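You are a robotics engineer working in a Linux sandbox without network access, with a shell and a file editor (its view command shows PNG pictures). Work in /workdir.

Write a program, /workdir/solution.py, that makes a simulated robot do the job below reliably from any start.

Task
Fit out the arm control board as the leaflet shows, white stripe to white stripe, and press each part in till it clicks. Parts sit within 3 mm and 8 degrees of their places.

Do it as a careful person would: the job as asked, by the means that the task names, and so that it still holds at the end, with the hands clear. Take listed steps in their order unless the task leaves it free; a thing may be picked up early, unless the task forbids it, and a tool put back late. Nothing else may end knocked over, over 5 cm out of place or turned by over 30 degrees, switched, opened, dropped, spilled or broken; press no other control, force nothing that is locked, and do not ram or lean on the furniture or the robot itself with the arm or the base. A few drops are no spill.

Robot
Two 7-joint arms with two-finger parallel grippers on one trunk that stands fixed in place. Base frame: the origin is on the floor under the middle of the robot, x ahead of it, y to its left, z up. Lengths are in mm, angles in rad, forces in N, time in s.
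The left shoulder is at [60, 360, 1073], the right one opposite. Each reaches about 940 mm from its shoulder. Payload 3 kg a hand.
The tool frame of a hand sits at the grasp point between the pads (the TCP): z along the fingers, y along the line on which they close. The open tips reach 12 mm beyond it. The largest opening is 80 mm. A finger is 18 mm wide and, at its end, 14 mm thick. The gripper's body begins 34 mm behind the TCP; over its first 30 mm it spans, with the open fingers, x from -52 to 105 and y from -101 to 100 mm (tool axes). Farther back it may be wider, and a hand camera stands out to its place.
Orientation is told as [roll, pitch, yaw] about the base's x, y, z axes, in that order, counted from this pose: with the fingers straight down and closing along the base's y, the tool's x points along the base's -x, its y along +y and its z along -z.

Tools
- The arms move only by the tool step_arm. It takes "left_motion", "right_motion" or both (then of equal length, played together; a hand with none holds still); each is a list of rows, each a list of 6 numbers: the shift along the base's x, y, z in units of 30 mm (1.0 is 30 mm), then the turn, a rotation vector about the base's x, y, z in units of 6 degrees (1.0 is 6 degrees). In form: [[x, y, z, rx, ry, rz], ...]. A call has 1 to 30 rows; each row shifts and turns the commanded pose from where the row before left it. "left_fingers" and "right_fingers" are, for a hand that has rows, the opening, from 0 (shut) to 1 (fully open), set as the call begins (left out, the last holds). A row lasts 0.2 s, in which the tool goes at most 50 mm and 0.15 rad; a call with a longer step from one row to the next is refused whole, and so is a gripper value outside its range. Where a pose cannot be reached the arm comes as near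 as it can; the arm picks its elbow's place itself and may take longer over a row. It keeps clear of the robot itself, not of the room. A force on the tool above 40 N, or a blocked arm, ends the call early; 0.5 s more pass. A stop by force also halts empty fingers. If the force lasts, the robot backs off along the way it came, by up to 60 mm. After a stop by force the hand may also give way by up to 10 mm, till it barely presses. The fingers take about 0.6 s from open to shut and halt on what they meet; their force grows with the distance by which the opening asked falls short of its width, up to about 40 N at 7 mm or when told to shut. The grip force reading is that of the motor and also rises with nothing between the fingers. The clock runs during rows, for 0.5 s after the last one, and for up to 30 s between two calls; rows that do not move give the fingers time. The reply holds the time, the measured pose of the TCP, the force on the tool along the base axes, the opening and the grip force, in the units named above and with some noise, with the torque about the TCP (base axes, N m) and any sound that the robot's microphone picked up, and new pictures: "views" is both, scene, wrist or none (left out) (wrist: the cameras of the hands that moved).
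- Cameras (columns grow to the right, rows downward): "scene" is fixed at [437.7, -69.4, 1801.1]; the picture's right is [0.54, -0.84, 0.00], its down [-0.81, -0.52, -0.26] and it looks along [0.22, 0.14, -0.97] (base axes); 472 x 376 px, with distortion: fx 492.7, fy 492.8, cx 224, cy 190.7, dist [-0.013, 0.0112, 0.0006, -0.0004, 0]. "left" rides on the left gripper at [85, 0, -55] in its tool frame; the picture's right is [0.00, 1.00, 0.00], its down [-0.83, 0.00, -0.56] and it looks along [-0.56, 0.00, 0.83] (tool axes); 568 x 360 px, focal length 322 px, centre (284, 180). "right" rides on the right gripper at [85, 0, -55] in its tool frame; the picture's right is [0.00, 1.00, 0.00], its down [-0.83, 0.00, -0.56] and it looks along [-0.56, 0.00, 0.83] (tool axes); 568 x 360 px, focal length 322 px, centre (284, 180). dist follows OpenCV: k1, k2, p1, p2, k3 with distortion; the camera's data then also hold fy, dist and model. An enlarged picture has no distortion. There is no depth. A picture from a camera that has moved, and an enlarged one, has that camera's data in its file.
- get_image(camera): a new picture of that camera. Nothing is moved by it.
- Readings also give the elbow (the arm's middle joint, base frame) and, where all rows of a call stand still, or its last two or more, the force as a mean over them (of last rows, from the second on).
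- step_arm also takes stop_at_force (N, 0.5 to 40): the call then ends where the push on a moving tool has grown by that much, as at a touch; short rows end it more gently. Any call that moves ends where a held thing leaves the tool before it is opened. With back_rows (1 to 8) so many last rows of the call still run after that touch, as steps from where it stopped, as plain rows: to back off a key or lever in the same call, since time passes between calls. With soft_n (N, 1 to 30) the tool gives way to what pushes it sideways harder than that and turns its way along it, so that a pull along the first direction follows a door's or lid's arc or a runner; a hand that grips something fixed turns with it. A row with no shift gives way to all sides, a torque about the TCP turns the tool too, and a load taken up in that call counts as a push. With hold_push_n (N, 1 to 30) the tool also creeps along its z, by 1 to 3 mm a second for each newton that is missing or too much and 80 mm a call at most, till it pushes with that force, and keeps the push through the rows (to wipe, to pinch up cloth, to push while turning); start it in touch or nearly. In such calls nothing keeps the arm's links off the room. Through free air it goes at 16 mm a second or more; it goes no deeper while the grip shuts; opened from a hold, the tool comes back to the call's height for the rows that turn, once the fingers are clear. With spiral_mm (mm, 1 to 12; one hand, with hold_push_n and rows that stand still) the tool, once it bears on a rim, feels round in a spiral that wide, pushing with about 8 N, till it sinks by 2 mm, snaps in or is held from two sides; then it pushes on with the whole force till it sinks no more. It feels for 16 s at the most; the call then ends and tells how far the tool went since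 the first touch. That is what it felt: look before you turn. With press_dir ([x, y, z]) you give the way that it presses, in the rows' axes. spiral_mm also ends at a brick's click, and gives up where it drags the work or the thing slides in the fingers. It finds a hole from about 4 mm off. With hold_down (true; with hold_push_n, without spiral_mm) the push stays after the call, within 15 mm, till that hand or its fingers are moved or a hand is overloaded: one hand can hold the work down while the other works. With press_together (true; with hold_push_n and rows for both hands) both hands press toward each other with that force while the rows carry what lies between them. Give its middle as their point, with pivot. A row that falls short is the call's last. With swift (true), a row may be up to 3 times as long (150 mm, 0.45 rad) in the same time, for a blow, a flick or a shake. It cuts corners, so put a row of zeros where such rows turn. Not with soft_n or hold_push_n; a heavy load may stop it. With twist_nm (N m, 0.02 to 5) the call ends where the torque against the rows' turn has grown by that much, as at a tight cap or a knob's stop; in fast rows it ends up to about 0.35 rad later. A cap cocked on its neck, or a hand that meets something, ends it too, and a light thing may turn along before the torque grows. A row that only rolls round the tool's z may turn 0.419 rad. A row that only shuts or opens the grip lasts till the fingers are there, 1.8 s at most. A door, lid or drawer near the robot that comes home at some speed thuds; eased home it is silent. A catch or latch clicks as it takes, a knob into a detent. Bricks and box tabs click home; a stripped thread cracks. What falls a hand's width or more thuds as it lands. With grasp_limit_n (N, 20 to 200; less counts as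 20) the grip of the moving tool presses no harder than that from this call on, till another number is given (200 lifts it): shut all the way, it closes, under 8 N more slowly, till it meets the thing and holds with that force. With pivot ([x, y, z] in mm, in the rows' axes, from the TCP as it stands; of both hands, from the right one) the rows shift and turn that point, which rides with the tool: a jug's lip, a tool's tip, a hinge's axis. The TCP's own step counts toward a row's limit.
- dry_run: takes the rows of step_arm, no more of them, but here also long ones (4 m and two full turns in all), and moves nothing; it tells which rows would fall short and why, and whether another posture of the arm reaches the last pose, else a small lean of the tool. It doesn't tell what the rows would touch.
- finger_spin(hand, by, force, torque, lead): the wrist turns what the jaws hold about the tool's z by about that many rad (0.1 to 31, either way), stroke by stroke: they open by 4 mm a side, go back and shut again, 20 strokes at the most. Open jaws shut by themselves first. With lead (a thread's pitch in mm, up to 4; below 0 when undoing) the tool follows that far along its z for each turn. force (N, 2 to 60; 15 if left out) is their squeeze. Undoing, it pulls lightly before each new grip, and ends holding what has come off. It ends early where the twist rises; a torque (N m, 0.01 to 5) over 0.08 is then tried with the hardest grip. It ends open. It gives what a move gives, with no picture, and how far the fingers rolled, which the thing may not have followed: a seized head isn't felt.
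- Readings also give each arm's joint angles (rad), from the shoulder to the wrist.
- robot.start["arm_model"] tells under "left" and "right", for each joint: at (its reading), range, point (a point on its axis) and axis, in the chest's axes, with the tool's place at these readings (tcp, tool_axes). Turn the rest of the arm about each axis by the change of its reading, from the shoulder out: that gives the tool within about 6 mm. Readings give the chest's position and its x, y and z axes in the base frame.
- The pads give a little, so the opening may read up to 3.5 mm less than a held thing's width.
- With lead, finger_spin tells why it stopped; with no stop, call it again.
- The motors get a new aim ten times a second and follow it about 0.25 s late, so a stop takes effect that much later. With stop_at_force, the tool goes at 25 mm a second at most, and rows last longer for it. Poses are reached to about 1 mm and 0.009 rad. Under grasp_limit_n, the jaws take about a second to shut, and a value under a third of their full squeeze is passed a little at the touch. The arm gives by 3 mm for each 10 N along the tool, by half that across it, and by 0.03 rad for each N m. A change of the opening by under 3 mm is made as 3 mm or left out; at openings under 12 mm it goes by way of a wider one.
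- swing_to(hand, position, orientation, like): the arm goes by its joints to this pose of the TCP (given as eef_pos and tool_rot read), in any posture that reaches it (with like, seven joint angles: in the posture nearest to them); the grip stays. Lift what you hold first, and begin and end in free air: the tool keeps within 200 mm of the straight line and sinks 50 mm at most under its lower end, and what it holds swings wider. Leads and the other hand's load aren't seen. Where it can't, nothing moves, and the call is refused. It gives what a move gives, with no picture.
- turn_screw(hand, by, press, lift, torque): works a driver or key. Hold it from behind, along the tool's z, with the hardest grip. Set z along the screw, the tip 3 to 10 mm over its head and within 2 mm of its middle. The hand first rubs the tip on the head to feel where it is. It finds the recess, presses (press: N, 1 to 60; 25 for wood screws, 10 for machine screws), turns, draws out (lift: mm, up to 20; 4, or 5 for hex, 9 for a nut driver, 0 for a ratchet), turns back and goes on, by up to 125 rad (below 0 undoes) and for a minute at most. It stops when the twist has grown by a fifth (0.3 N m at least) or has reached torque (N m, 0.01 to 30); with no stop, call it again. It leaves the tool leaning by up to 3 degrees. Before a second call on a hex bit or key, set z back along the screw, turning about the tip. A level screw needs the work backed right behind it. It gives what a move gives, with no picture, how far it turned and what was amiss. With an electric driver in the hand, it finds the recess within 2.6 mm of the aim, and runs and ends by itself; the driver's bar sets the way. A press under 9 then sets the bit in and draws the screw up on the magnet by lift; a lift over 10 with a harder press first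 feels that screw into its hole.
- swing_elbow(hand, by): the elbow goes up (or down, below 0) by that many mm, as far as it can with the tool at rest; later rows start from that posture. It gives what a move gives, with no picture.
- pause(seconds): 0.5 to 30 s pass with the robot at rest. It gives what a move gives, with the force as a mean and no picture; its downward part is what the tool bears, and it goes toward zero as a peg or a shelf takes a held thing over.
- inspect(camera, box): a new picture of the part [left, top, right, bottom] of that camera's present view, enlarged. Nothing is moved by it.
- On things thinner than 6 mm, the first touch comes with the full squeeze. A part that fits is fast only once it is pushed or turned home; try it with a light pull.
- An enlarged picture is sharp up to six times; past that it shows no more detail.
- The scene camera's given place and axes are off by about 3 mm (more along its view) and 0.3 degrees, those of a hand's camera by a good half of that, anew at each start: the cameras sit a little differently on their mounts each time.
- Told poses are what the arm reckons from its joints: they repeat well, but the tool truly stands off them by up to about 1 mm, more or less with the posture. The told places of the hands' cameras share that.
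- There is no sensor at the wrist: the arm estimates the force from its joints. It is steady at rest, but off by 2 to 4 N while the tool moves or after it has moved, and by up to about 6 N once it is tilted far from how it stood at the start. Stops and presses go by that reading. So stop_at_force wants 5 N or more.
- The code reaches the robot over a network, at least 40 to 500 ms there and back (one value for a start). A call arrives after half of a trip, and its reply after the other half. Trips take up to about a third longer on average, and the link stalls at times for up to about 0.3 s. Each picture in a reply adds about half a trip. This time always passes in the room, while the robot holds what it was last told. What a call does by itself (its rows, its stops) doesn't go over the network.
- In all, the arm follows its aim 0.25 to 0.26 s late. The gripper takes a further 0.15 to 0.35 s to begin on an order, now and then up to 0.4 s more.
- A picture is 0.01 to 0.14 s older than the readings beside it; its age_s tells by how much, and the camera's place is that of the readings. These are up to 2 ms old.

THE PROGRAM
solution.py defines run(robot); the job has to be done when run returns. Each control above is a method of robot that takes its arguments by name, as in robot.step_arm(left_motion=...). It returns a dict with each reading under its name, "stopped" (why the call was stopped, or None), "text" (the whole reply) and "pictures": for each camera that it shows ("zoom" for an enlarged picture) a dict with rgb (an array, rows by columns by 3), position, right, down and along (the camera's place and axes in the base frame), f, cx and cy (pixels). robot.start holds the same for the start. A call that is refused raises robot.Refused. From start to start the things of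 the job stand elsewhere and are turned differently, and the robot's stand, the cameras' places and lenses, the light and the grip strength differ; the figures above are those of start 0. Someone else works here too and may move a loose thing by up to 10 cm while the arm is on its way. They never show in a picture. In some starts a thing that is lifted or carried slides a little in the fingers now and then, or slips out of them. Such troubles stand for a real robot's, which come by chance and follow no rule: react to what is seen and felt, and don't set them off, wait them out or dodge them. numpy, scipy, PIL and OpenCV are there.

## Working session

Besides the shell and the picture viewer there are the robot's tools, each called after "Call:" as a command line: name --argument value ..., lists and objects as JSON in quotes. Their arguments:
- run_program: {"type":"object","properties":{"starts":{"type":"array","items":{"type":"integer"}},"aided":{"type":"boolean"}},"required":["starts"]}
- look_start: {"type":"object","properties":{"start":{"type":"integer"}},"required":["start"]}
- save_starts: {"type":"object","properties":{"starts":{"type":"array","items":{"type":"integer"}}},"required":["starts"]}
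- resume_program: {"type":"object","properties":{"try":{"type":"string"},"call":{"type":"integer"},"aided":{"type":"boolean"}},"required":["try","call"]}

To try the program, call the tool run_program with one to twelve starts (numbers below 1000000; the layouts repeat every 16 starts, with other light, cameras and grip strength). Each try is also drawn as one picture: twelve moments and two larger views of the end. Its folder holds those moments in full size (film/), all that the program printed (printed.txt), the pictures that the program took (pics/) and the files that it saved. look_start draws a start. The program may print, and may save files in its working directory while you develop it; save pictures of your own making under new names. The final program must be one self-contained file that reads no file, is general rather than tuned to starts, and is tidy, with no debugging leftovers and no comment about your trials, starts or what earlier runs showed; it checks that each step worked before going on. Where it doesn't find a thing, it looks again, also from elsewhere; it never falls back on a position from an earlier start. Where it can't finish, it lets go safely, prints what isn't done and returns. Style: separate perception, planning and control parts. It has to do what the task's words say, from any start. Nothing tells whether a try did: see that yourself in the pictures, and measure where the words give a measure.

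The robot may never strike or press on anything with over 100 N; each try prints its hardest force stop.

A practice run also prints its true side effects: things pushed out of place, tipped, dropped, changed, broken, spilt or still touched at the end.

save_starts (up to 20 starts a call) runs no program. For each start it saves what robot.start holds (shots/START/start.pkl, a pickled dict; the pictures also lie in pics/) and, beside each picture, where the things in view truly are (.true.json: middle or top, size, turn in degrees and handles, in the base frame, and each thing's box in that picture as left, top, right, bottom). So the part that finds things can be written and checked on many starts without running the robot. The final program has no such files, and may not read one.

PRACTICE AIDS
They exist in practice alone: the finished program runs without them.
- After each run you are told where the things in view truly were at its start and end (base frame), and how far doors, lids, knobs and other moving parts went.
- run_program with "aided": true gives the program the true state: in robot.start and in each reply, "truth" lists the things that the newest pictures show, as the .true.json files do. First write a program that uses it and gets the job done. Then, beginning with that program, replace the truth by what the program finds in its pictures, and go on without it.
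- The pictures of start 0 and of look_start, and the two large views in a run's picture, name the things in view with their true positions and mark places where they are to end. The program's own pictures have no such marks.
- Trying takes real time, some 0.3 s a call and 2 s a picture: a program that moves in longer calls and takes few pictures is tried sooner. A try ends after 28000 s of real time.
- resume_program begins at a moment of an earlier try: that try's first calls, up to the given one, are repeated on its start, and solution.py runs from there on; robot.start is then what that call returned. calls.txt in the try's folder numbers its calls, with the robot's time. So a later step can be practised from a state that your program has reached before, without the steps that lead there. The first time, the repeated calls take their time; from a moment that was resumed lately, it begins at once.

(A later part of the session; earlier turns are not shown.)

```bash
cd /workdir && cat src/00_head.py src/10_geom.py src/20_solid.py src/25_kit.py src/27_hand.py
```

```text
"""Fit out the arm control board.

The parts lie strewn about, mostly on their sides.  Each one is measured with a hand camera,
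picked up, passed from hand to hand until it is held from its top, and pressed into its socket.

Sections: geometry, models, perception, planning, control, the job.
Lengths are in mm.  A pose is a 4 x 4 matrix; poses are in the base frame unless named otherwise.
"""
import itertools
from dataclasses import dataclass, field
from functools import cache, cached_property

import cv2
import numpy as np
from scipy.spatial import ConvexHull
from scipy.spatial.transform import Rotation, Slerp

# ======================================================================================
# Geometry
# ======================================================================================

UP = np.array([0.0, 0.0, 1.0])


def unit(v):
    v = np.asarray(v, float)
    return v / np.maximum(np.linalg.norm(v, axis=-1, keepdims=True), 1e-12)


def turn(axis, degrees):
    """Rotation matrix about 'x', 'y' or 'z'."""
    return Rotation.from_euler(axis, degrees, degrees=True).as_matrix()


def rotvec(matrix):
    return Rotation.from_matrix(matrix).as_rotvec()


def from_rotvec(vector):
    return Rotation.from_rotvec(vector).as_matrix()


def pose(position=(0, 0, 0), rotation=np.eye(3)):
    position, rotation = np.asarray(position, float), np.asarray(rotation, float)
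    out = np.zeros(np.broadcast_shapes(position.shape[:-1], rotation.shape[:-2]) + (4, 4))
    out[..., :3, :3], out[..., :3, 3], out[..., 3, 3] = rotation, position, 1.0
    return out


def inverse(frame):
    back = np.swapaxes(frame[..., :3, :3], -1, -2)
    return pose(-(back @ frame[..., :3, 3:])[..., 0], back)


def apply(frame, points):
    return np.asarray(points, float) @ frame[:3, :3].T + frame[:3, 3]


def shifted(frame, offset):
    """The pose moved by an offset along the base axes."""
    return pose(frame[..., :3, 3] + offset, frame[..., :3, :3])


def backed(frame, distance):
    """The tool pose drawn back along its fingers."""
    return frame @ pose((0, 0, -distance))


def difference(a, b):
    """Distance in mm and angle in degrees between two poses."""
    angle = np.linalg.norm(rotvec(a[:3, :3].T @ b[:3, :3]))
    return np.linalg.norm(a[:3, 3] - b[:3, 3]), np.degrees(angle)


def blend(a, b, shares):
    """Poses on the straight way from a to b."""
    shares = np.asarray(shares, float)[:, None]
    spin = from_rotvec(shares * rotvec(b[:3, :3] @ a[:3, :3].T))
    return pose(a[:3, 3] + shares * (b[:3, 3] - a[:3, 3]), spin @ a[:3, :3])


@dataclass
class Boxes:
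    """Oriented boxes; the last leading axis counts the boxes of one body."""
    centre: np.ndarray
    axes: np.ndarray
    half: np.ndarray

    @staticmethod
    def from_limits(limits):
        """From rows of (x0, x1, y0, y1, z0, z1)."""
        limits = np.asarray(limits, float)
        low, high = limits[..., 0::2], limits[..., 1::2]
        return Boxes((low + high) / 2, np.broadcast_to(np.eye(3), low.shape + (3,)), np.abs(high - low) / 2)

    @staticmethod
    def join(groups):
        return Boxes(*(np.concatenate([getattr(g, name) for g in groups]) for name in ("centre", "axes", "half")))

    def __getitem__(self, index):
        return Boxes(self.centre[index], self.axes[index], self.half[index])

    def placed(self, frames):
        rotation = frames[..., None, :3, :3]
        centre = (rotation @ self.centre[..., None])[..., 0] + frames[..., None, :3, 3]
        return Boxes(centre, rotation @ self.axes, np.broadcast_to(self.half, centre.shape))

    def near(self, point, radius):
        local = np.abs(((point - self.centre)[:, None, :] @ self.axes)[:, 0])
        return self[np.linalg.norm(np.maximum(local - self.half, 0), axis=1) < radius]


def pair_gaps(a, b):
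    """Width of the best separating slab between boxes a[i] and b[i]; below zero they overlap."""
    relative = np.swapaxes(a.axes, -1, -2) @ b.axes
    size = np.abs(relative)
    offset = ((b.centre - a.centre)[:, None, :] @ a.axes)[:, 0]
    gap = (np.abs(offset) - a.half - (size @ b.half[..., None])[..., 0]).max(1)
    offset_b = (offset[:, None, :] @ relative)[:, 0]
    gap = np.maximum(gap, (np.abs(offset_b) - b.half - (a.half[:, None, :] @ size)[:, 0]).max(1))
    rest_b = b.half[:, None, [1, 2, 0]] * size[:, :, [2, 0, 1]] + b.half[:, None, [2, 0, 1]] * size[:, :, [1, 2, 0]]
    for i, j, k in ((0, 1, 2), (1, 2, 0), (2, 0, 1)):
        length = np.sqrt(np.maximum(1 - relative[:, i] ** 2, 1e-9))
        reach = a.half[:, j, None] * size[:, k] + a.half[:, k, None] * size[:, j] + rest_b[:, i]
        apart = np.abs(offset[:, k, None] * relative[:, j] - offset[:, j, None] * relative[:, k]) - reach
        gap = np.maximum(gap, np.where(length > 0.05, apart / length, -1e9).max(1))
    return gap


def gaps(bodies, obstacles, limit=12.0):
    """For each box of each body, its distance from the nearest obstacle, up to a limit."""
    shape = bodies.centre.shape[:-1]
    flat = Boxes(bodies.centre.reshape(-1, 3), bodies.axes.reshape(-1, 3, 3), bodies.half.reshape(-1, 3))
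    radius = np.linalg.norm(flat.half, axis=1)
    out = np.full(len(radius), float(limit))
    for centre, axes, half in zip(obstacles.centre, obstacles.axes, obstacles.half):
        outside = np.maximum(np.abs((flat.centre - centre) @ axes) - half, 0)
        close = np.flatnonzero(np.linalg.norm(outside, axis=1) - radius < out)
        if len(close):
            other = Boxes(centre[None], axes[None], half[None])
            out[close] = np.minimum(out[close], pair_gaps(flat[close], other))
    return out.reshape(shape)


class Chain:
    """Kinematics of one arm, from the joint axes that the robot tells."""

    REST = np.array([0.3, 0.2, 0.1, 2.1, 0.0, 0.8, -0.8])
    STIFFNESS = np.array([0.0, 0.0, 1.0, 0.0, 0.1, 0.0, 0.1])
    LEVER = 300.0

    def __init__(self, model, chest):
        self.zero = np.array(model["at"])
        self.low, self.high = np.array(model["range"]).T
        self.points = apply(chest, model["point"])
        self.axes = unit(np.array(model["axis"]) @ chest[:3, :3].T)
        self.tool = chest @ pose(model["tcp"], Rotation.from_matrix(np.array(model["tool_axes"]).T).as_matrix())

    def forward(self, joints):
        """Tool poses, with a point on each joint and its axis, for rows of joint angles."""
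        rotation, shift = np.eye(3)[None], np.zeros((len(joints), 3))
        points, axes = [], []
        for point, axis, angle in zip(self.points, self.axes, (joints - self.zero).T):
            points.append(rotation @ point + shift)
            axes.append(np.broadcast_to(rotation @ axis, shift.shape))
            cross = np.cross(np.eye(3), axis)
            angle = angle[:, None, None]
            rotation = rotation @ (np.eye(3) + np.sin(angle) * cross + (1 - np.cos(angle)) * (cross @ cross))
            shift = points[-1] - rotation @ point
        return pose(shift, rotation) @ self.tool, np.stack(points, 1), np.stack(axes, 1)

    def solve(self, targets):
        """Joint angles for tool poses, and how far they stay from the limits (below zero: out of reach)."""
        joints = np.tile(self.REST, (len(targets), 1))
        middle = (self.low[6] + self.high[6]) / 2
        for step in range(26):
            tools, points, axes = self.forward(joints)
            if step == 0:
                across = np.einsum("ni,nij->nj", targets[:, :3, 0], tools[:, :3, :3])
                joints[:, 6] += np.arctan2(across[:, 1], across[:, 0]) * (axes[:, 6] * tools[:, :3, 2]).sum(1)
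                continue
            error = np.hstack([(targets[:, :3, 3] - tools[:, :3, 3]) / self.LEVER,
                               rotvec(targets[:, :3, :3] @ np.swapaxes(tools[:, :3, :3], 1, 2))])
            jacobian = np.concatenate([np.cross(axes, tools[:, None, :3, 3] - points) / self.LEVER, axes], 2)
            gram = np.swapaxes(jacobian, 1, 2) @ jacobian + 0.003 * np.eye(6)
            drift = np.zeros_like(joints)
            if step < 20:
                crowding = np.maximum(self.low + 0.3 - joints, 0) - np.maximum(joints - self.high + 0.3, 0)
                drift = 0.3 * self.STIFFNESS * (self.REST - joints) + (0.8 * crowding if step > 9 else 0)
            wanted = error - (drift[:, None, :] @ jacobian)[:, 0]
            move = drift + (jacobian @ np.linalg.solve(gram, wanted[..., None]))[..., 0]
            joints += move / np.maximum(1, np.abs(move).max(1, keepdims=True) / 0.5)
            if step < 10:
                joints[:, 6] = (joints[:, 6] - middle + np.pi) % (2 * np.pi) - np.pi + middle
            joints[:, :6] = np.clip(joints[:, :6], self.low[:6], self.high[:6])
        room = np.minimum(joints - self.low, self.high - joints)
        room[:, 3] = np.minimum(room[:, 3], joints[:, 3] - 0.62)
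        return joints, np.where(np.abs(error).max(1) < 0.01, room.min(1), -1.0)




# ======================================================================================
# Models
# ======================================================================================

(MAT, FOAM, TABLE, STEEL, LACQUER, BLACK, WHITE, SILVER, GOLD, GREEN, TEAL, PURPLE, RED, YELLOW, CYAN, NAVY,
 HOLLOW, OTHER) = range(18)


def block(x, y, z, bevel=0.0, corner=0.0, taper=(0.0, 0.0, 0.0)):
    """Corners of a box with the spans x, y, z; a single number is a width about zero.

    All edges may be bevelled, the upright ones cut off, or the lower end drawn in by (dx, dy) over a height.
    """
    spans = np.array([(-s / 2, s / 2) if np.isscalar(s) else s for s in (x, y, z)], float)
    signs = np.array(list(itertools.product((-1, 1), repeat=3)))
    corners = spans.mean(1) + signs * (spans[:, 1] - spans[:, 0]) / 2
    if bevel:
        return np.vstack([corners - signs * bevel * (1 - keep) for keep in np.eye(3)])
    if corner:
        return np.vstack([corners - signs * corner * cut for cut in np.eye(3)[:2]])
    if taper[2]:
        low = signs[:, 2] < 0
        return np.vstack([corners + low[:, None] * UP * taper[2], (corners - signs * (*taper[:2], 0))[low]])
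    return corners


def around(middle, width):
    return middle - width / 2, middle + width / 2


def disc(x, y, radius, z, sides=12):
    angles = np.arange(sides) * 2 * np.pi / sides
    return np.array([(x + radius * np.cos(a), y + radius * np.sin(a), h) for a in angles for h in z])


class Shape:
    """A rigid thing made of convex solids, each given as (colour, corner points)."""

    def __init__(self, solids, spacing=0.8):
        self.colours = np.array([colour for colour, _ in solids] + [OTHER])
        self.corners = np.vstack([points for _, points in solids])
        low, high = self.corners.min(0), self.corners.max(0)
        self.middle = (low + high) / 2
        self.radius = np.linalg.norm(self.corners - self.middle, axis=1).max()
        self.centres = np.array([(points.min(0) + points.max(0)) / 2 for _, points in solids])
        self.radii = np.array([np.linalg.norm(np.ptp(points, axis=0)) / 2 for _, points in solids])
        self.planes, ends, sides, first = [], [], [], 0
        for _, points in solids:
            hull = ConvexHull(points)
            self.planes.append(np.unique(hull.equations.round(6), axis=0))
            for i, neighbours in enumerate(hull.neighbors):
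                for k, j in enumerate(neighbours):
                    if i < j and hull.equations[i, :3] @ hull.equations[j, :3] < 0.999:
                        ends.append(first + np.delete(hull.simplices[i], k))
                        sides.append(hull.equations[[i, j], :3])
            first += len(points)
        ends = np.array(ends)
        lengths = np.linalg.norm(self.corners[ends[:, 1]] - self.corners[ends[:, 0]], axis=1)
        counts = np.round(lengths / spacing - 0.3).astype(int).clip(0)
        edge = np.repeat(np.arange(len(ends)), counts)
        order = np.random.default_rng(0).permutation(len(edge))
        self.shares = np.concatenate([(np.arange(n) + 0.5) / n for n in counts if n])[order, None]
        self.ends = ends[edge[order]]
        start, end = self.corners[self.ends[:, 0]], self.corners[self.ends[:, 1]]
        self.edge_points = start + self.shares * (end - start)
        self.edge_ways = unit(end - start)
        self.edge_sides = np.array(sides)[edge[order]]

    def cast(self, origins, rays):
        """For unit rays: distance to the first hit, with the colour and the normal there."""
        origins = np.broadcast_to(origins, rays.shape)
        along = self.centres @ rays.T - (origins * rays).sum(1)
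        away = (self.centres ** 2).sum(1)[:, None] - 2 * self.centres @ origins.T + (origins ** 2).sum(1)
        close = away - along ** 2 < self.radii[:, None] ** 2
        depth, solid, normal = np.full(len(rays), np.inf), np.full(len(rays), -1), np.zeros(rays.shape)
        for index in np.flatnonzero(close.any(1)):
            which, planes = np.flatnonzero(close[index]), self.planes[index]
            slope = planes[:, :3] @ rays[which].T + 1e-12
            meet = -(planes[:, :3] @ origins[which].T + planes[:, 3:]) / slope
            entries = np.where(slope < 0, meet, -np.inf)
            entry = entries.max(0)
            hit = (entry < np.where(slope > 0, meet, np.inf).min(0)) & (entry < depth[which]) & (entry > 0)
            which = which[hit]
            depth[which], solid[which], normal[which] = entry[hit], index, planes[entries[:, hit].argmax(0), :3]
        return depth, self.colours[solid], normal


def pair(offset):
    return -offset, offset


def prong(colour, x, width, thickness, taper):
    return colour, block(around(x, width), thickness, (-PIN_LENGTH, 0), taper=taper)


def motor_plug():
    solids = [(GREEN, block(22, 10, (0, 15), bevel=0.6)),
              prong(GREEN, -4.6, 9.2, 5, (0.8, 0.8, 1.5)), prong(GREEN, 6.7, 5, 5, (0.8, 0.8, 1.5))]
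    for x in (np.arange(4) - 1.5) * 5.05:
        solids += [(LACQUER, block(around(x, 3.5), (5, 5.05), (6, 10.5))), (SILVER, disc(x, 0, 1.95, (15, 15.15), 8))]
    return solids


def carrier(colour, width, length, row, pins):
    """A small circuit board on two rows of pins, with its white stripe."""
    solids = [(colour, block(width, length, (2.5, 4.1))),
              (WHITE, block(width - 0.2, (0.1 - length / 2, 4.1 - length / 2), (4.1, 4.2)))]
    for x in pair(row):
        solids.append((BLACK, block(around(x, 2.5), pins * 2.54, (0, 2.5))))
        solids += [(GOLD, block(around(x, 0.85), around(y, 0.85), (-PIN_LENGTH, 5)))
                   for y in (np.arange(pins) - (pins - 1) / 2) * 2.54]
    return solids


def driver(colour):
    fins = [(colour, block(around(x, 1.4), (-5, 9), (7, 16))) for x in (np.arange(5) - 2) * 2.9]
    return carrier(colour, 16, 23, 6.35, 8) + [(colour, block(13, (-5, 9), (4.1, 7)))] + fins


def relay():
    blades = [prong(SILVER, x, 1.3, 8, (0.35, 0.35, 1.5)) for x in pair(6)]
    return [(NAVY, block(19, 15.4, (0, 16), bevel=0.6))] + blades


def fuse(colour):
    blades = [prong(SILVER, x, 5.1, 0.8, (0.25, 0.25, 1.5)) for x in pair(4.75)]
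    return [(colour, block(18.9, 4.4, (0, 10.4), bevel=0.4)), (colour, block(19, 5.4, (10.4, 13), bevel=0.4))] + blades


def fan():
    solids = [(BLACK, block(86, 40, (22, 24.6), corner=2.6)), (BLACK, block(40, 40, (24.6, 34.7), corner=2.6))]
    for x in pair(40):
        solids += [(BLACK, block(around(x, 5.8), 19.8, (0, 22))), prong(BLACK, x, 3, 14, (0.65, 0.65, 1.5))]
    return solids + [(SILVER, disc(x, y, 2, (34.7, 35.1), 8)) for x in pair(16) for y in pair(16)]


def arming_plug():
    round_ = np.arange(6) * np.pi / 3
    wire = 4.9 + 1.8 * np.cos(round_)
    rings = [np.column_stack([wire * np.cos(a), 1.8 * np.sin(round_), 18 + wire * np.sin(a)])
             for a in np.linspace(-0.5, np.pi + 0.5, 8)]
    return [(YELLOW, block(20, 10.1, (0, 16.1), bevel=1.1)), prong(YELLOW, -4, 7.4, 6.1, (0.8, 0.8, 1.6)),
            prong(YELLOW, 5.8, 4.1, 4.1, (0.8, 0.8, 1.6))] + [(RED, np.vstack(two)) for two in zip(rings, rings[1:])]


@dataclass(eq=False)
class Kind:
    """A kind of part.  Its frame lies under its body: pins down, stripe toward -y, wide prong toward -x.

    hull: boxes that enclose it.  grips: boxes that the pads may squeeze, each with the axes on which they may.
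    """
    name: str
    solids: list
    colour: int
    hull: list
    grips: list
    keyed: bool = True

    @cached_property
    def shape(self):
        return Shape(self.solids)

    @cached_property
    def boxes(self):
        return Boxes.from_limits(self.hull)


def module(name, solids, colour, width, length, row, pins, top):
    board = (*pair(width / 2), *pair(length / 2), 2.5, 4.1)
    rows = [(*around(x, 2.5), *pair(pins * 1.27), 0, 2.5) for x in pair(row)]
    rows += [(*around(x, 1), *pair(pins * 1.27 - 0.8), -PIN_LENGTH, 0) for x in pair(row)]
    return Kind(name, solids, colour, [top, board] + rows, [(top, "xy"), (board, "xy")])


def canned(name, colour, width, length, row, pins, can):
    solids = carrier(colour, width, length, row, pins) + [(SILVER, block(13, can, (4.1, 10), bevel=0.4))]
    return module(name, solids, colour, width, length, row, pins, (-6.5, 6.5, *can, 4.1, 10))


def plain(name, solids, colour, body, others, keyed=True):
    return Kind(name, solids, colour, [body] + others, [(body, "xy")], keyed)


PIN_LENGTH = 6.0
HEAT_SINK = (-6.5, 6.5, -5, 9, 4.1, 16)
FUSE_BODY, FUSE_BLADES = (-9.5, 9.5, -2.6, 2.6, 0, 13), [(-7.3, 7.3, -0.5, 0.5, -6, 0)]
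FAN_BODY, FAN_PLATE = (-20, 20, -20, 20, 22, 35), (-43, 43, -20, 20, 22, 24.6)
FAN_LEGS = [(*around(x, 6), -10, 10, 0, 22) for x in pair(40)]

MOTOR_PLUG = plain("motor plug", motor_plug(), GREEN, (-11, 11, -5, 5, 0, 15), [(-9.2, 9.2, -2.5, 2.5, -6, 0)])
PURPLE_DRIVER = module("purple stepper driver", driver(PURPLE), PURPLE, 16, 23, 6.35, 8, HEAT_SINK)
RED_DRIVER = module("red stepper driver", driver(RED), RED, 16, 23, 6.35, 8, HEAT_SINK)
NETWORK = canned("network module", TEAL, 20, 30, 7.62, 8, (-1.1, 11.9))
PROCESSOR = canned("processor module", BLACK, 23, 42, 8.89, 14, (-7.1, 18.1))
RELAY = plain("relay", relay(), NAVY, (-9.5, 9.5, -7.7, 7.7, 0, 16), [(-6.7, 6.7, -4, 4, -6, 0)], keyed=False)
RED_FUSE = plain("10 A fuse", fuse(RED), RED, FUSE_BODY, FUSE_BLADES, keyed=False)
BLUE_FUSE = plain("15 A fuse", fuse(CYAN), CYAN, FUSE_BODY, FUSE_BLADES, keyed=False)
FAN = Kind("fan", fan(), BLACK,
           [FAN_BODY, FAN_PLATE] + FAN_LEGS + [(*around(x, 3), -7, 7, -6, 0) for x in pair(40)],
           [(FAN_BODY, "xy")] + [(leg, "xy") for leg in FAN_LEGS], keyed=False)
ARMING_PLUG = plain("arming plug", arming_plug(), YELLOW, (-10, 10, -5, 5, 0, 16),
                    [(-7.7, 7.9, -3, 3, -6, 0), (-6.7, 6.7, -1.8, 1.8, 16, 24.7)])

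# The board's frame lies in the middle of its top face: x away from the robot, y to the left.
SOCKET_HEIGHT = 6.8
PLATE_TOP, FOAM_TOP, MAT_TOP = -11.6, -5.6, -19.6
AXIS_ROWS = (78, 38, -2, -42)


def board_solids():
    sockets = [(GREEN, 54, y, 9, 22.6) for y in AXIS_ROWS]
    sockets += [(BLACK, 14, y + side, 24.2, 5.3) for y in AXIS_ROWS for side in pair(6.35)]
    sockets += [(BLACK, -40, 78 + side, 39.5, 5.3) for side in pair(8.89)]
    sockets += [(BLACK, -44, 33 + side, 24.2, 5.3) for side in pair(7.62)]
    sockets += [(BLACK, -44, y + side, 12, 5.2) for y in (-12, -52) for side in pair(6)]
    sockets += [(WHITE, 14, y, 18, 7) for y in (58, -22)] + [(WHITE, x, -84, 5.2, 18.7) for x in (20, -12)]
    sockets += [(YELLOW, 54, -80, 10.2, 11.4), (YELLOW, 54, -89.8, 8.2, 8.2)]
    stripes = [(-2.5, y, 18) for y in AXIS_ROWS] + [(-63.8, 78, 23), (-61.8, 33, 20)]
    solids = [(LACQUER, block(140, 210, (-1.6, 0))), (STEEL, block(170.5, 242.5, (MAT_TOP, PLATE_TOP)))]
    solids += [(WHITE, block(around(x, 4), around(y, width), (0, 0.1))) for x, y, width in stripes]
    for colour, x, y, depth, width in sockets:
        solids.append((colour, block(around(x, depth), around(y, width), (0, SOCKET_HEIGHT))))
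        if colour in (BLACK, WHITE):
            solids.append((HOLLOW, block(around(x, depth - 1.5), around(y, width - 1.5), around(SOCKET_HEIGHT, 0.04))))
    return solids


BOARD = Shape(board_solids(), spacing=1.5)

# The hand, in its tool frame.
TIP, PAD_BACK, PAD_HALF, WIDEST = 12.2, -6.2, 9.0, 80.0
DOWNWARD = np.diag([-1.0, 1.0, -1.0])
FINGER = np.array([(-PAD_HALF, PAD_HALF, 0, 15, PAD_BACK, TIP), (-10, 10, 9, 21, -15, PAD_BACK),
                   (-10.6, 10.6, 12, 27.5, -37, -15)])
PALM = np.array([(-23, 23, -103, 103, -100, -36), (-53, -26, -17, 17, -87, -47), (74, 112, -14, 14, -86, -48),
                 (23, 80, -5, 5, -104, -64), (-48, 48, -48, 48, -215, -100), (-50, 10, -90, 90, -150, -105)], float)


def hand_limits(opening, travel=0.0):
    """Limits of the boxes of hands, the fingers' first; these also fill the travel over which each one closes."""
    opening, travel = np.broadcast_arrays(np.asarray(opening, float), travel)
    fingers = np.broadcast_to(FINGER, opening.shape + FINGER.shape).copy()
    fingers[..., 2] += (opening / 2 - travel)[..., None]
    fingers[..., 3] += (opening / 2)[..., None]
    mirrored = fingers * (1, 1, -1, -1, 1, 1)
    both = np.stack([fingers, mirrored], -2).reshape(opening.shape + (-1, 6))
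    return np.concatenate([both, np.broadcast_to(PALM, opening.shape + PALM.shape)], -2)


def hand_boxes(opening, travel=0.0):
    return Boxes.from_limits(hand_limits(opening, travel))


def solid_boxes(limits, colour):
    return Shape([(colour, block(*row.reshape(3, 2))) for row in np.asarray(limits, float)], spacing=50)


@cache
def hand_shape(opening):
    """A rough hand, to tell what it hides."""
    return solid_boxes(hand_limits(opening), BLACK)
```

```bash
cd /workdir && cat src/30_see.py src/40_bench.py src/50_route.py
```

```text
# ======================================================================================
# Perception
# ======================================================================================

# Colour: log(R/G), log(B/G), the least share of that left by shade or glare, scatter, darkest and brightest value.
SWATCHES = (
    (MAT, -0.29, 0.27, 0.75, 0.045, 20, 230),
    (FOAM, 0.36, 0.05, 0.85, 0.05, 35, 255),
    (TABLE, 0.02, -0.02, 0.5, 0.045, 60, 255),
    (STEEL, 0.0, 0.01, 0.5, 0.045, 50, 255),
    (LACQUER, -0.68, -0.25, 0.4, 0.06, 15, 160),
    (LACQUER, -0.3, -0.12, 0.15, 0.04, 90, 230),
    (BLACK, 0.0, 0.0, 0.5, 0.07, 0, 75),
    (WHITE, 0.0, 0.0, 0.5, 0.05, 90, 255),
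    (SILVER, 0.0, 0.0, 0.5, 0.07, 40, 255),
    (GOLD, 0.25, -0.85, 0.4, 0.11, 45, 255),
    (GREEN, -0.8, -0.5, 0.7, 0.09, 25, 220),
    (TEAL, -0.8, 0.03, 0.5, 0.09, 15, 170),
    (PURPLE, 0.7, 1.0, 0.45, 0.14, 15, 220),
    (RED, 1.1, 0.08, 0.65, 0.12, 25, 255),
    (YELLOW, 0.22, -1.6, 0.6, 0.14, 50, 255),
    (CYAN, -0.95, 0.47, 0.7, 0.075, 25, 230),
    (NAVY, -0.76, 0.72, 0.6, 0.08, 20, 230),
    (HOLLOW, 0.0, 0.0, 0.5, 0.6, 0, 255),
)
LEVELS = 52


def chroma(rgb):
    logs = np.log(np.asarray(rgb, np.float32) + 8)
    return logs[..., [0, 2]] - logs[..., 1:2]


class Palette:
    """Tells how well a pixel of one camera suits each colour."""

    def __init__(self, gains=(1.0, 1.0, 1.0)):
        self.gains = np.array(gains)
        steps = np.linspace(0, 1, LEVELS) ** 2 * 255
        rgb = np.stack(np.meshgrid(steps, steps, steps, indexing="ij"), -1).reshape(-1, 3) * self.gains
        tint, value = chroma(rgb), rgb.max(1)
        self.table = np.zeros((len(rgb), OTHER + 1), np.float32)
        for colour, u, v, fade, scatter, darkest, brightest in SWATCHES:
            full = np.array([u, v]) + 1e-6
            share = np.clip(tint @ full / (full @ full), fade * np.minimum(value / 60, 1), 1.12)
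            off = np.linalg.norm(tint - share[:, None] * full, axis=1) / (scatter + 1.2 / (value + 8))
            beyond = np.maximum(np.log((darkest + 8) / (value + 8)), np.log((value + 8) / (brightest + 8))).clip(0)
            suits = np.exp(-0.5 * (off - 1).clip(0) ** 2 - 0.5 * (beyond / 0.25) ** 2)
            self.table[:, colour] = np.maximum(self.table[:, colour], suits)

    def index(self, rgb):
        level = (np.sqrt(np.asarray(rgb, np.float32) / 255) * (LEVELS - 1) + 0.5).astype(np.int32)
        return (level[..., 0] * LEVELS + level[..., 1]) * LEVELS + level[..., 2]

    def suits(self, rgb):
        return self.table[self.index(rgb)]


class View:
    """A picture with the pose of its camera; screens are the (shape, pose) pairs that may hide things in it."""

    def __init__(self, picture, camera, palette, screens=()):
        self.rgb, self.focal = picture["rgb"], picture["f"]
        self.centre = np.array([picture["cx"], picture["cy"]]) - 0.5
        self.size = np.array(self.rgb.shape[1::-1])
        self.camera, self.palette, self.screens = camera, palette, list(screens)
        self.blurred = {}

    @property
    def eye(self):
        return self.camera[:3, 3]

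    def project(self, points):
        local = (points - self.eye) @ self.camera[:3, :3]
        return self.centre + self.focal * local[..., :2] / np.maximum(local[..., 2:], 1e-3)

    def shows(self, points, border=2):
        pixels = self.project(points)
        return ((pixels >= border) & (pixels < self.size - border)).all(-1)

    def grain(self, point):
        """Size of a pixel at a point."""
        return (point - self.eye) @ self.camera[:3, 2] / self.focal

    def sample(self, points, step):
        """Colours at a 2-D array of points that lie about step apart."""
        blur = int(np.clip(np.round(2 * np.log2(step / self.grain(points.reshape(-1, 3)[0]))), 0, 8))
        if blur not in self.blurred:
            self.blurred[blur] = cv2.GaussianBlur(self.rgb.astype(np.float32), (0, 0), 0.5 * 2 ** (blur / 2))
        pixels = self.project(points).astype(np.float32)
        return cv2.remap(self.blurred[blur], pixels, None, cv2.INTER_LINEAR, borderMode=cv2.BORDER_REPLICATE)

    def cast(self, rays, bodies):
        """Distance to the nearest of the bodies along each ray from the camera, and its colour."""
        depth, colour = np.full(len(rays), np.inf), np.full(len(rays), OTHER)
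        for shape, frame in bodies:
            found, tint, _ = shape.cast(apply(inverse(frame), self.eye), rays @ frame[:3, :3])
            colour, depth = np.where(found < depth, tint, colour), np.minimum(found, depth)
        return depth, colour


class Scan:
    """Lines across the edges of a shape in one view, with the evidence for the edge at each step along them."""

    STEPS = np.arange(-15, 16)

    def __init__(self, view, shape, frame, reach, count):
        grain = view.grain(apply(frame, shape.middle))
        self.step = max(reach / 12, 0.6 * grain)
        self.noise = 0.07 + 0.35 * grain
        eye = apply(inverse(frame), view.eye)
        sight = shape.edge_points - eye
        facing = (shape.edge_sides @ sight[:, :, None] < 0).any((1, 2))
        self.index = np.flatnonzero(facing & view.shows(apply(frame, shape.edge_points), 4))[:2 * count]
        across, colours = self._visible(view, shape, frame, eye, max(0.3, 1.2 * grain), count)
        self.local = shape.edge_points[self.index]
        self.points, self.across = apply(frame, self.local), across @ frame[:3, :3].T
        self.offsets = self.STEPS[3:-3] * self.step
        self.evidence = self._evidence(view, colours) if len(self.index) else np.zeros((0, len(self.offsets)))

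    def _visible(self, view, shape, frame, eye, aside, count):
        """Keeps the edge points that nothing hides and that part unlike faces; gives the colours on both sides."""
        sight = shape.edge_points[self.index] - eye
        across = np.cross(unit(sight), shape.edge_ways[self.index])
        broadside = np.linalg.norm(across, axis=1) > 0.3
        across = unit(across)
        rays = unit(np.vstack([sight, sight - aside * across, sight + aside * across]))
        depth, colours, normals = shape.cast(eye, rays)
        screen = view.cast(rays @ frame[:3, :3].T, view.screens)[0].reshape(3, -1)
        distance = np.linalg.norm(sight, axis=1)
        colours, normals = colours.reshape(3, -1)[1:], normals.reshape(3, -1, 3)[1:]
        seen = (depth[:len(sight)] > distance - 0.15) & (screen.min(0) > distance - 0.5)
        parting = (colours[0] != colours[1]) | (((normals[0] * normals[1]).sum(1) < 0.8) & (colours[0] != OTHER))
        keep = np.flatnonzero(broadside & seen & parting)[:count]
        self.index = self.index[keep]
        return across[keep], colours[:, keep]

    def _evidence(self, view, colours):
        rgb = view.sample(self.points[:, None] + self.STEPS[:, None] * self.step * self.across[:, None], self.step)
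        slope = np.linalg.norm(rgb[:, 2:] - rgb[:, :-2], axis=2)
        peak = cv2.dilate(slope, np.ones((1, 5)))[:, 2:-2] + 1e-3
        floor = 1.5 + 2.5 * np.percentile(slope, 35) + 0.04 * rgb[:, 3:-3].max(2)
        edge = (slope[:, 2:-2] / peak) ** 4 * peak ** 3 / (peak ** 3 + floor ** 3)
        index = view.palette.index(rgb)
        sides = index[:, :-6], index[:, 6:]
        for own, other, pixels in zip(colours, colours[::-1], sides):
            suits = view.palette.table[pixels, np.where(own == OTHER, other, own)[:, None]]
            edge *= np.where((own == OTHER)[:, None], 1 - 0.7 * suits, 0.1 + 0.9 * suits)
        self.weights = np.where(colours[0] == colours[1], 0.4, 1.0)
        return edge

    def match(self, frame, shift, spread):
        """For each line, how far its edge lies from that of the shape at this pose, and the trust in that."""
        points = apply(frame, self.local)
        gap = self.offsets - ((points + shift - self.points) * self.across).sum(1)[:, None]
        belief = self.evidence * np.exp(-0.5 * (gap / spread) ** 2)
        total = belief.sum(1) + 1e-9
        return points, (belief * gap).sum(1) / total, total / (total + 0.25)


@dataclass
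class Fit:
    pose: np.ndarray
    support: float
    shifts: np.ndarray


def fit(shape, frame, views, reaches=(3.0, 1.4, 0.7), doubt=(8, 8, 8, 25, 25, 25), axes=np.eye(3), slack=0.5,
        count=260):
    """Moves a shape from a first guess till its edges lie on those in the views.

    The doubt in the guess is given in mm and degrees along some axes; each view may be off by about slack.
    """
    guess, shifts, support = frame, np.zeros((len(views), 3)), 0.0
    spin = np.kron(np.eye(2), axes)
    anchor = spin @ np.diag(1 / np.r_[doubt[:3], np.radians(doubt[3:])] ** 2) @ spin.T
    for reach in reaches:
        scans = [Scan(view, shape, shifted(frame, shift), reach, count) for view, shift in zip(views, shifts)]
        for spread in (5.0, 4.0, 3.0, 2.5, 2.0, 1.5, 1.2):
            middle = apply(frame, shape.middle)
            normal = np.diag(np.r_[np.zeros(6), np.full(shifts.size, slack ** -2.0)])
            normal[:6, :6] = anchor
            back = np.r_[apply(guess, shape.middle) - middle, rotvec(guess[:3, :3] @ frame[:3, :3].T)]
            pull = np.r_[anchor @ back, -shifts.ravel() / slack ** 2]
            agreed = asked = 0.0
            for k, scan in enumerate(scans):
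                if not len(scan.index):
                    continue
                points, gap, trust = scan.match(frame, shifts[k], spread * scan.step)
                trust *= scan.weights
                agreed, asked = agreed + trust.sum(), asked + scan.weights.sum()
                rows = np.hstack([scan.across, np.cross(points - middle, scan.across), scan.across])
                weighed = rows.T * trust * 20 / (max(len(gap), 60) * max(scan.noise, scan.step / 2) ** 2)
                slots = np.r_[0:6, 6 + 3 * k:9 + 3 * k]
                normal[np.ix_(slots, slots)] += weighed @ rows
                pull[slots] += weighed @ gap
            move = np.linalg.solve(normal, pull) * (1.5 if spread > 2.2 else 1.0)
            rotation = from_rotvec(move[3:6])
            frame = pose(middle + move[:3] - rotation @ middle, rotation) @ frame
            shifts += move[6:].reshape(-1, 3)
            support = agreed / max(asked, 20)
    return Fit(frame, support, shifts)


@dataclass(eq=False)
class Part:
    kind: Kind
    pose: np.ndarray
    score: float = 0.0

    @property
    def middle(self):
        return apply(self.pose, self.kind.shape.middle)

    @property
    def boxes(self):
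        return self.kind.boxes.placed(self.pose)

    @property
    def body(self):
        return self.kind.shape, self.pose


@dataclass
class Bench:
    """What is known of the work place."""
    board: np.ndarray = None
    pads: list = field(default_factory=list)
    loose: list = field(default_factory=list)
    fitted: list = field(default_factory=list)

    def fixtures(self):
        if self.board is None:
            return Boxes.from_limits([(250, 1500, -900, 900, 0, 850), (740, 1500, -900, 900, 0, 1020)])
        table = [(-400, 600, -900, 900, -200, MAT_TOP), (-85.5, 85.5, -121.5, 121.5, MAT_TOP, PLATE_TOP),
                 (-70, 70, -105, 105, PLATE_TOP, 0), (-260, 600, 430, 900, MAT_TOP, 50),
                 (-260, 600, -900, -430, MAT_TOP, 50)]
        leaflet = Boxes.from_limits([(0, 200, -200, 200, 0, 330)]).placed(pose((165, 0, MAT_TOP), turn("y", 25)))
        return Boxes.join([Boxes.from_limits(table), leaflet]).placed(self.board)

    def obstacles(self, without=None):
        return Boxes.join([self.fixtures()] + [part.boxes for part in self.loose + self.fitted if part is not without])


# ======================================================================================
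# Planning
# ======================================================================================

ROW_SHIFT, ROW_TURN = 42.0, 7.5


def limb(start, end, half_width, overhang):
    """Boxes along rows of segments."""
    along = unit(end - start)
    side = unit(np.cross(along, (0.13, 0.21, 1.0)))
    half = np.full(start.shape, float(half_width))
    half[:, 0] = np.linalg.norm(end - start, axis=1) / 2 + overhang
    return Boxes(((start + end) / 2)[:, None], np.stack([along, side, np.cross(along, side)], -1)[:, None], half[:, None])


def arm_boxes(arm, tools, joints, hand):
    """For rows of tool poses: the given boxes of the hand, then the wrist and the forearm."""
    points = arm.chain.forward(joints)[1]
    groups = [hand.placed(tools), limb(points[:, 5], backed(tools, 205)[:, :3, 3], 48, 45),
              limb(points[:, 3], points[:, 5], 52, 0)]
    return Boxes(*(np.concatenate([getattr(g, name) for g in groups], 1) for name in ("centre", "axes", "half")))


def line(start, goal, shift=ROW_SHIFT):
    """Rows of poses on the straight way to a goal."""
    distance, angle = difference(start, goal)
    count = max(1, int(np.ceil(max(distance / shift, angle / ROW_TURN))))
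    return blend(start, goal, np.arange(1, count + 1) / count)


def sweep(chain, corners, joints):
    """Rows of poses along a chain of points; on its longest leg the tool turns as its joints do."""
    start, goal = corners[0], corners[-1]
    rows, turning = [], len(corners) // 2 - 1
    for index, (a, b) in enumerate(zip(corners, corners[1:])):
        if index != turning:
            rotation = (start if index < turning else goal)[:3, :3]
            rows.append(line(pose(a[:3, 3], rotation), pose(b[:3, 3], rotation)))
            continue
        shares = np.linspace(0, 1, 25)
        tools = chain.forward(joints[0] + shares[:, None] * (joints[1] - joints[0]))[0]
        tools = tools @ blend(inverse(tools[0]) @ start, inverse(tools[-1]) @ goal, shares)
        turns = np.linalg.norm(rotvec(np.swapaxes(tools[1:, :3, :3], 1, 2) @ tools[:-1, :3, :3]), axis=1)
        cost = np.maximum(np.degrees(turns) / ROW_TURN, np.linalg.norm(b[:3, 3] - a[:3, 3]) / 24 / ROW_SHIFT) + 1e-6
        marks = np.r_[0, np.cumsum(cost)]
        at = np.interp(np.linspace(0, marks[-1], int(marks[-1]) + 2)[1:], marks, shares)
        rotations = Slerp(shares, Rotation.from_matrix(tools[:, :3, :3]))(at).as_matrix()
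        rows.append(pose(a[:3, 3] + at[:, None] * (b[:3, 3] - a[:3, 3]), rotations))
    return np.concatenate(rows)


def plan_route(arm, goal, obstacles, margin=15.0):
    """Rows of poses that take an arm to a goal, clear of the obstacles; None if there is no such way."""
    solved, room = arm.chain.solve(goal[None])
    if room[0] < 0:
        return None
    start, joints = arm.aim, (arm.joints, solved[0])
    ways = [[start, goal]]
    for height in (850, 900, 970, 1050):
        lifted = [shifted(end, UP * max(height - end[2, 3], 0)) for end in (start, goal)]
        ways.append([start, *lifted, goal])
    for pull in ((-80, 0, 40), (0, 100 * arm.sign, 40), (-120, 160 * arm.sign, 100)):
        ways.append([start, shifted(start, pull), shifted(goal, pull), goal])
    ways.append([start, backed(start, 70), backed(goal, 70), goal])
    best = None
    for corners in ways:
        rows = sweep(arm.chain, corners, joints)
        steps = np.concatenate([start[None], rows])
        probes = np.concatenate([steps[:1]] + [blend(a, b, (1 / 3, 2 / 3, 1)) for a, b in zip(steps, rows)])
        postures, room = arm.chain.solve(steps)
        if room[1:].min() < 0:
            continue
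        postures = postures[(np.arange(len(probes)) + 1) // 3]
        clear = gaps(arm_boxes(arm, probes, postures, arm.boxes), obstacles, margin)
        travelled = np.r_[0, np.cumsum(np.linalg.norm(np.diff(probes[:, :3, 3], axis=0), axis=1))][:, None]
        needed = np.minimum(clear[0] - 1.5 + 0.1 * travelled, clear[-1] - 1.5 + 0.1 * (travelled[-1] - travelled))
        spare = (clear - np.minimum(needed, margin - 1)).min()
        if spare >= 0:
            return rows
        if clear[1:-1].min() > min(3, clear[0].min(), clear[-1].min()) and (best is None or spare > best[0]):
            best = spare, rows


def directions(azimuths, elevations):
    """Unit vectors for all pairs of these angles, in degrees."""
    azimuth, elevation = np.radians(np.array(list(itertools.product(azimuths, elevations)))).T
    return np.column_stack([np.cos(azimuth) * np.cos(elevation), np.sin(azimuth) * np.cos(elevation), np.sin(elevation)])


def effort(arm, joints, room):
    """Cost of a posture: its way from the present one, and its nearness to the joints' limits."""
    return 0.12 * np.abs(joints - arm.joints).sum(1) + 3 * (0.35 - room).clip(0)


def plan_viewpoints(arm, target, sides, distance, obstacles, merits=0.0):
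    """Tool poses, best first, at which the camera looks at a target from one of these sides."""
    level = unit(np.cross(sides, (0.999, 0.01, 0.04)))
    cameras = pose(target + distance * sides, np.stack([level, np.cross(-sides, level), -sides], -1))
    rolls = pose(rotation=turn("z", np.arange(0, 360, 30)))
    tools = (cameras[:, None] @ rolls @ inverse(arm.mount)).reshape(-1, 4, 4)
    merits = np.repeat(np.broadcast_to(merits, len(sides)), len(rolls))
    free = gaps(arm.boxes.placed(tools), obstacles, 20).min(1) > 18
    tools, merits = tools[free], merits[free]
    if not len(tools):
        return tools
    joints, room = arm.chain.solve(tools)
    good = (room > 0.1) & (gaps(arm_boxes(arm, tools, joints, arm.boxes[:1]), obstacles, 20).min(1) > 18)
    return tools[good][np.argsort((effort(arm, joints, room) - merits)[good])]
```

```bash
cd /workdir && cat src/60_arm.py dev/probe2.py dev/lib.py dev/fake.py
```

```text
# ======================================================================================
# Control
# ======================================================================================

class Trouble(Exception):
    """A step did not work out."""


def camera_pose(picture):
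    axes = np.array([picture["right"], picture["down"], picture["along"]]).T
    return pose(picture["position"], Rotation.from_matrix(axes).as_matrix())


class Arm:
    """One arm with its gripper and camera."""

    def __init__(self, robot, side, bench):
        self.robot, self.side, self.bench, self.sign = robot, side, bench, 1 if side == "left" else -1
        self.reading = robot.start
        chest = pose(robot.start["chest position"], np.array(robot.start["chest axes"]).T)
        self.chain = Chain(robot.start["arm_model"][side], chest)
        self.aim = self.tool
        self.lens = robot.start["pictures"][side]
        self.mount = self.told_mount = inverse(self.tool) @ camera_pose(self.lens)
        self.palette = None
        self.held = None
        self.other = None

    @property
    def tool(self):
        rotation = Rotation.from_euler("xyz", self.reading[self.side + "_tool_rot"]).as_matrix()
        return pose(self.reading[self.side + "_eef_pos"], rotation @ DOWNWARD)

    @property
    def joints(self):
        return np.array(self.reading[self.side + "_joint angles"])

    @property
    def opening(self):
        return self.reading[self.side + "_gripper_width"]

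    @property
    def force(self):
        return np.array(self.reading[self.side + "_contact_force"])

    @property
    def boxes(self):
        """The hand with what it holds, in the tool frame."""
        return Boxes.join([hand_boxes(self.opening)] + ([self.held.boxes] if self.held else []))

    @property
    def body(self):
        return hand_shape(round(self.opening)), self.tool

    def obstacles(self):
        other = self.other
        return Boxes.join([self.bench.obstacles(), arm_boxes(other, other.tool[None], other.joints[None], other.boxes)[0]])

    def play(self, poses, opening=None, rest=0, **options):
        """Moves through rows of poses; tells whether all of them ran."""
        poses = np.concatenate([poses, np.repeat(poses[-1:], rest, 0)])
        if opening is not None:
            options[self.side + "_fingers"] = float(np.clip(opening / WIDEST, 0, 1))
        for first in range(0, len(poses), 30):
            steps = np.concatenate([self.aim[None], poses[first:first + 30]])
            turns = np.degrees(rotvec(steps[1:, :3, :3] @ np.swapaxes(steps[:-1, :3, :3], 1, 2)))
            options[self.side + "_motion"] = np.hstack([np.diff(steps[:, :3, 3], axis=0) / 30, turns / 6]).tolist()
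            self.reading = self.other.reading = self.robot.step_arm(**options)
            distance, angle = difference(self.tool, steps[-1])
            if self.reading["stopped"] or distance > 20 or angle > 4:
                self.aim = self.tool
                return False
            self.aim = steps[-1]
        return True

    def move(self, goal, shift=ROW_SHIFT, **options):
        return self.play(line(self.aim, goal, shift), **options)

    def settle(self, goal, tolerance=0.5, tries=4):
        """Steers the measured pose onto a goal in free air."""
        for _ in range(tries):
            tool = self.tool
            distance, angle = difference(tool, goal)
            if distance < tolerance and angle < 0.6:
                break
            gain = 1.0 if distance > 1.5 else 0.7
            spin = from_rotvec(rotvec(goal[:3, :3] @ tool[:3, :3].T) * (1.0 if angle > 0.6 else 0.3))
            if not self.move(pose(self.aim[:3, 3] + gain * (goal - tool)[:3, 3], spin @ self.aim[:3, :3]), 15, rest=1):
                raise Trouble("the hand was stopped")

    def travel(self, goal, opening=None):
        """Goes to a pose by a free way; tells whether there was one."""
        for _ in range(3):
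            if difference(self.tool, self.aim)[0] > 1.3:
                self.aim = self.tool
            rows = plan_route(self, goal, self.obstacles())
            if rows is None:
                return False
            if self.play(rows, opening, rest=1):
                return True
            if self.reading["stopped"]:
                raise Trouble("the arm was stopped on its way")
        return False

    def rest_pose(self):
        return pose((370, 400 * self.sign, 1000), DOWNWARD)

    def park(self):
        return difference(self.tool, self.rest_pose())[0] < 10 or self.travel(self.rest_pose())

    def face(self, target, sides, distance, merits=0.0):
        """Brings the camera to look at a target from one of these sides; tells whether it could."""
        tools = plan_viewpoints(self, target, sides, distance, self.obstacles(), merits)
        return any(self.travel(tool) for tool in tools[:4])

    def picture(self, target=None, span=None):
        """A view, enlarged so that its height takes in the span around a target."""
        if target is None:
            picture = self.robot.get_image(camera=self.side)["pictures"][self.side]
        else:
            local = apply(inverse(self.tool @ self.mount), target)
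            size = np.array(self.lens["rgb"].shape[1::-1])
            half = size / 2 * np.clip(span * self.lens["f"] / local[2] / size[1], 1 / 6, 1)
            centre = np.array([self.lens["cx"], self.lens["cy"]]) + self.lens["f"] * local[:2] / local[2]
            centre = np.clip(centre, half, size - half)
            box = [int(round(edge)) for edge in (*(centre - half), *(centre + half))]
            picture = self.robot.inspect(camera=self.side, box=box)["pictures"]["zoom"]
        camera = camera_pose(picture) @ inverse(self.told_mount) @ self.mount
        return View(picture, camera, self.palette, [self.body, self.other.body])

import pickle,time
def run(robot):
    bench=Bench(); A={s:Arm(robot,s,bench) for s in('left','right')}; A['left'].other=A['right']; A['right'].other=A['left']
    D=[]; truth={}
    class R:
        def __getattr__(s,n):
            def f(**k):
                r=getattr(robot,n)(**k)
                for t in r.get('truth') or []: truth[(t['name'],tuple(t['centre']))]=t
                if r['stopped']: print(r['stopped'])
                return r
            return f
    for a in A.values(): a.robot=R()
    def keep(tag,a,v,**kw):
        D.append(dict(rgb=cv2.imencode('.png',v.rgb)[1],f=v.focal,cx=v.centre[0]+.5,cy=v.centre[1]+.5,camera=v.camera,mount=a.mount,side=a.side,tag=tag,width=a.opening,hands=[(b.opening,b.tool) for b in (a,a.other)],**kw)); return v
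    top=directions(range(0,360,45),(80,))
    a=A['right']
    if not a.other.park(): print('no park')
    if not a.face(np.array([600,-30,750.]),top,400): print('no over')
    v=keep('over',a,a.picture())
    xs=np.arange(900,350,-2.); ys=np.arange(300,-300,-2.); X,Y=np.meshgrid(xs,ys,indexing='ij')
    im=cv2.remap(v.rgb,v.project(np.stack([X,Y,X*0+761],-1)).astype(np.float32),None,1)
    t=chroma(cv2.blur(im,(3,3))); g=((t[...,0]<-.05)&(t[...,1]<-.2)).astype(np.float32)
    sc=cv2.blur(g,(105,70))*1.9-cv2.blur(g,(125,90))*1.4; i,j=np.unravel_index(sc.argmax(),sc.shape); bx,by=xs[i],ys[j]; print('board',bx,by)
    bench.board=pose((bx,by,761.6)); done=set()
    for a in (A['right'],A['left']):
        sg=a.sign
        if not a.other.park(): print('no park')
        if not a.face(np.array([bx-40,by+170*sg,750.]),np.vstack([directions([0],[90]),top]),390,np.r_[1,np.zeros(8)]): print('no wide')
        keep('wide',a,a.picture())
        for x in(-180,-50,80):
            for y in(80,260): keep('tile',a,a.picture(np.array([bx+x,by+sg*y,750]),180))
        T=[t for k,t in truth.items() if max(t['size'])<90 and abs(t['centre'][1]-by)<390 and t['centre'][2]<800 and (t['centre'][1]-by)*sg>=0]
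        for t in T: keep('far',a,a.picture(np.array(t['centre']),130 if 'fan' in t['name'] else 70),truth=t)
        for w in(80,20):
            a.play(a.aim[None],w,rest=5)
            if w==80:
                for y in(-45,45): keep('finger',a,a.picture(apply(a.tool,(0,y,0)),36))
            else: keep('finger',a,a.picture(apply(a.tool,(0,0,0)),40))
        a.play(a.aim[None],80,rest=5)
        for t in T:
            c=np.array(t['centre']); done.add(tuple(c))
            for sides in(np.vstack([directions([0],[90]),top]),directions(range(0,360,45),(55,))):
                if not a.face(c,sides,210): print('no view',t['name'],c); continue
                keep('near',a,a.picture(c,140 if 'fan' in t['name'] else 95),truth=t)
        for az in(180,-70*-sg):
            if a.face(np.array([bx,by,760.]),directions([az],[60]),230): keep('board',a,a.picture())
        if a.side=='left':
            if a.face(np.array([bx+265,by,873.]),directions([180,165],[30,40]),380):
                keep('leaf',a,a.picture()); keep('leafz',a,a.picture(np.array([bx+280,by,905.]),170))
    print(len(done),'parts',[(t['centre'],t['size'],t['yaw'],t.get('tilt')) for t in truth.values() if 'leaf' in t['name']])
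    pickle.dump(dict(pics=D,truth=list(truth.values()),board=(bx,by),start={k:v for k,v in robot.start.items() if k!='pictures'}),open('D.pkl','wb'))
import glob,pickle,time,sys,os
for _f in sorted(glob.glob('/workdir/src/*.py')):
    exec(compile(open(_f).read(),_f,'exec'),globals())
np.set_printoptions(precision=2,suppress=True,linewidth=170)
def campose(p): return pose(p['position'],Rotation.from_matrix(np.array([p['right'],p['down'],p['along']]).T).as_matrix())
def overlay(view,shape,frame,sc=1.0,col=(0,255,255),im=None,reach=.7):
    if im is None: im=cv2.resize(view.rgb[...,::-1].copy(),None,fx=sc,fy=sc,interpolation=cv2.INTER_CUBIC if sc>1 else cv2.INTER_AREA)
    s=Scan(view,shape,frame,reach,4000)
    if len(s.index):
        _,g,t=s.match(frame,np.zeros(3),1.5*s.step)
        for (u,v),w in zip((view.project(s.points)+.5)*sc,t):
            if 0<=u<im.shape[1] and 0<=v<im.shape[0]:
                cv2.circle(im,(int((u-.5)*16),int((v-.5)*16)),10,col if w>.4 else (0,0,255),-1,cv2.LINE_8,4)
    return im
def sheet(ims,cols,out):
    h=max(i.shape[0] for i in ims);w=max(i.shape[1] for i in ims)
    W=np.zeros(((len(ims)+cols-1)//cols*h,cols*w,3),np.uint8)
    for k,i in enumerate(ims): W[k//cols*h:k//cols*h+i.shape[0],k%cols*w:k%cols*w+i.shape[1]]=i
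    cv2.imwrite(out,W)
from lib import *
class Fake:
    def __init__(s,n=0): s.start=pickle.load(open(f'/workdir/shots/{n}/start.pkl','rb'))
def arms(n=0,bench=None):
    bench=bench or Bench(); r=Fake(n); L,R=Arm(r,'left',bench),Arm(r,'right',bench); L.other=R; R.other=L; return L,R
```

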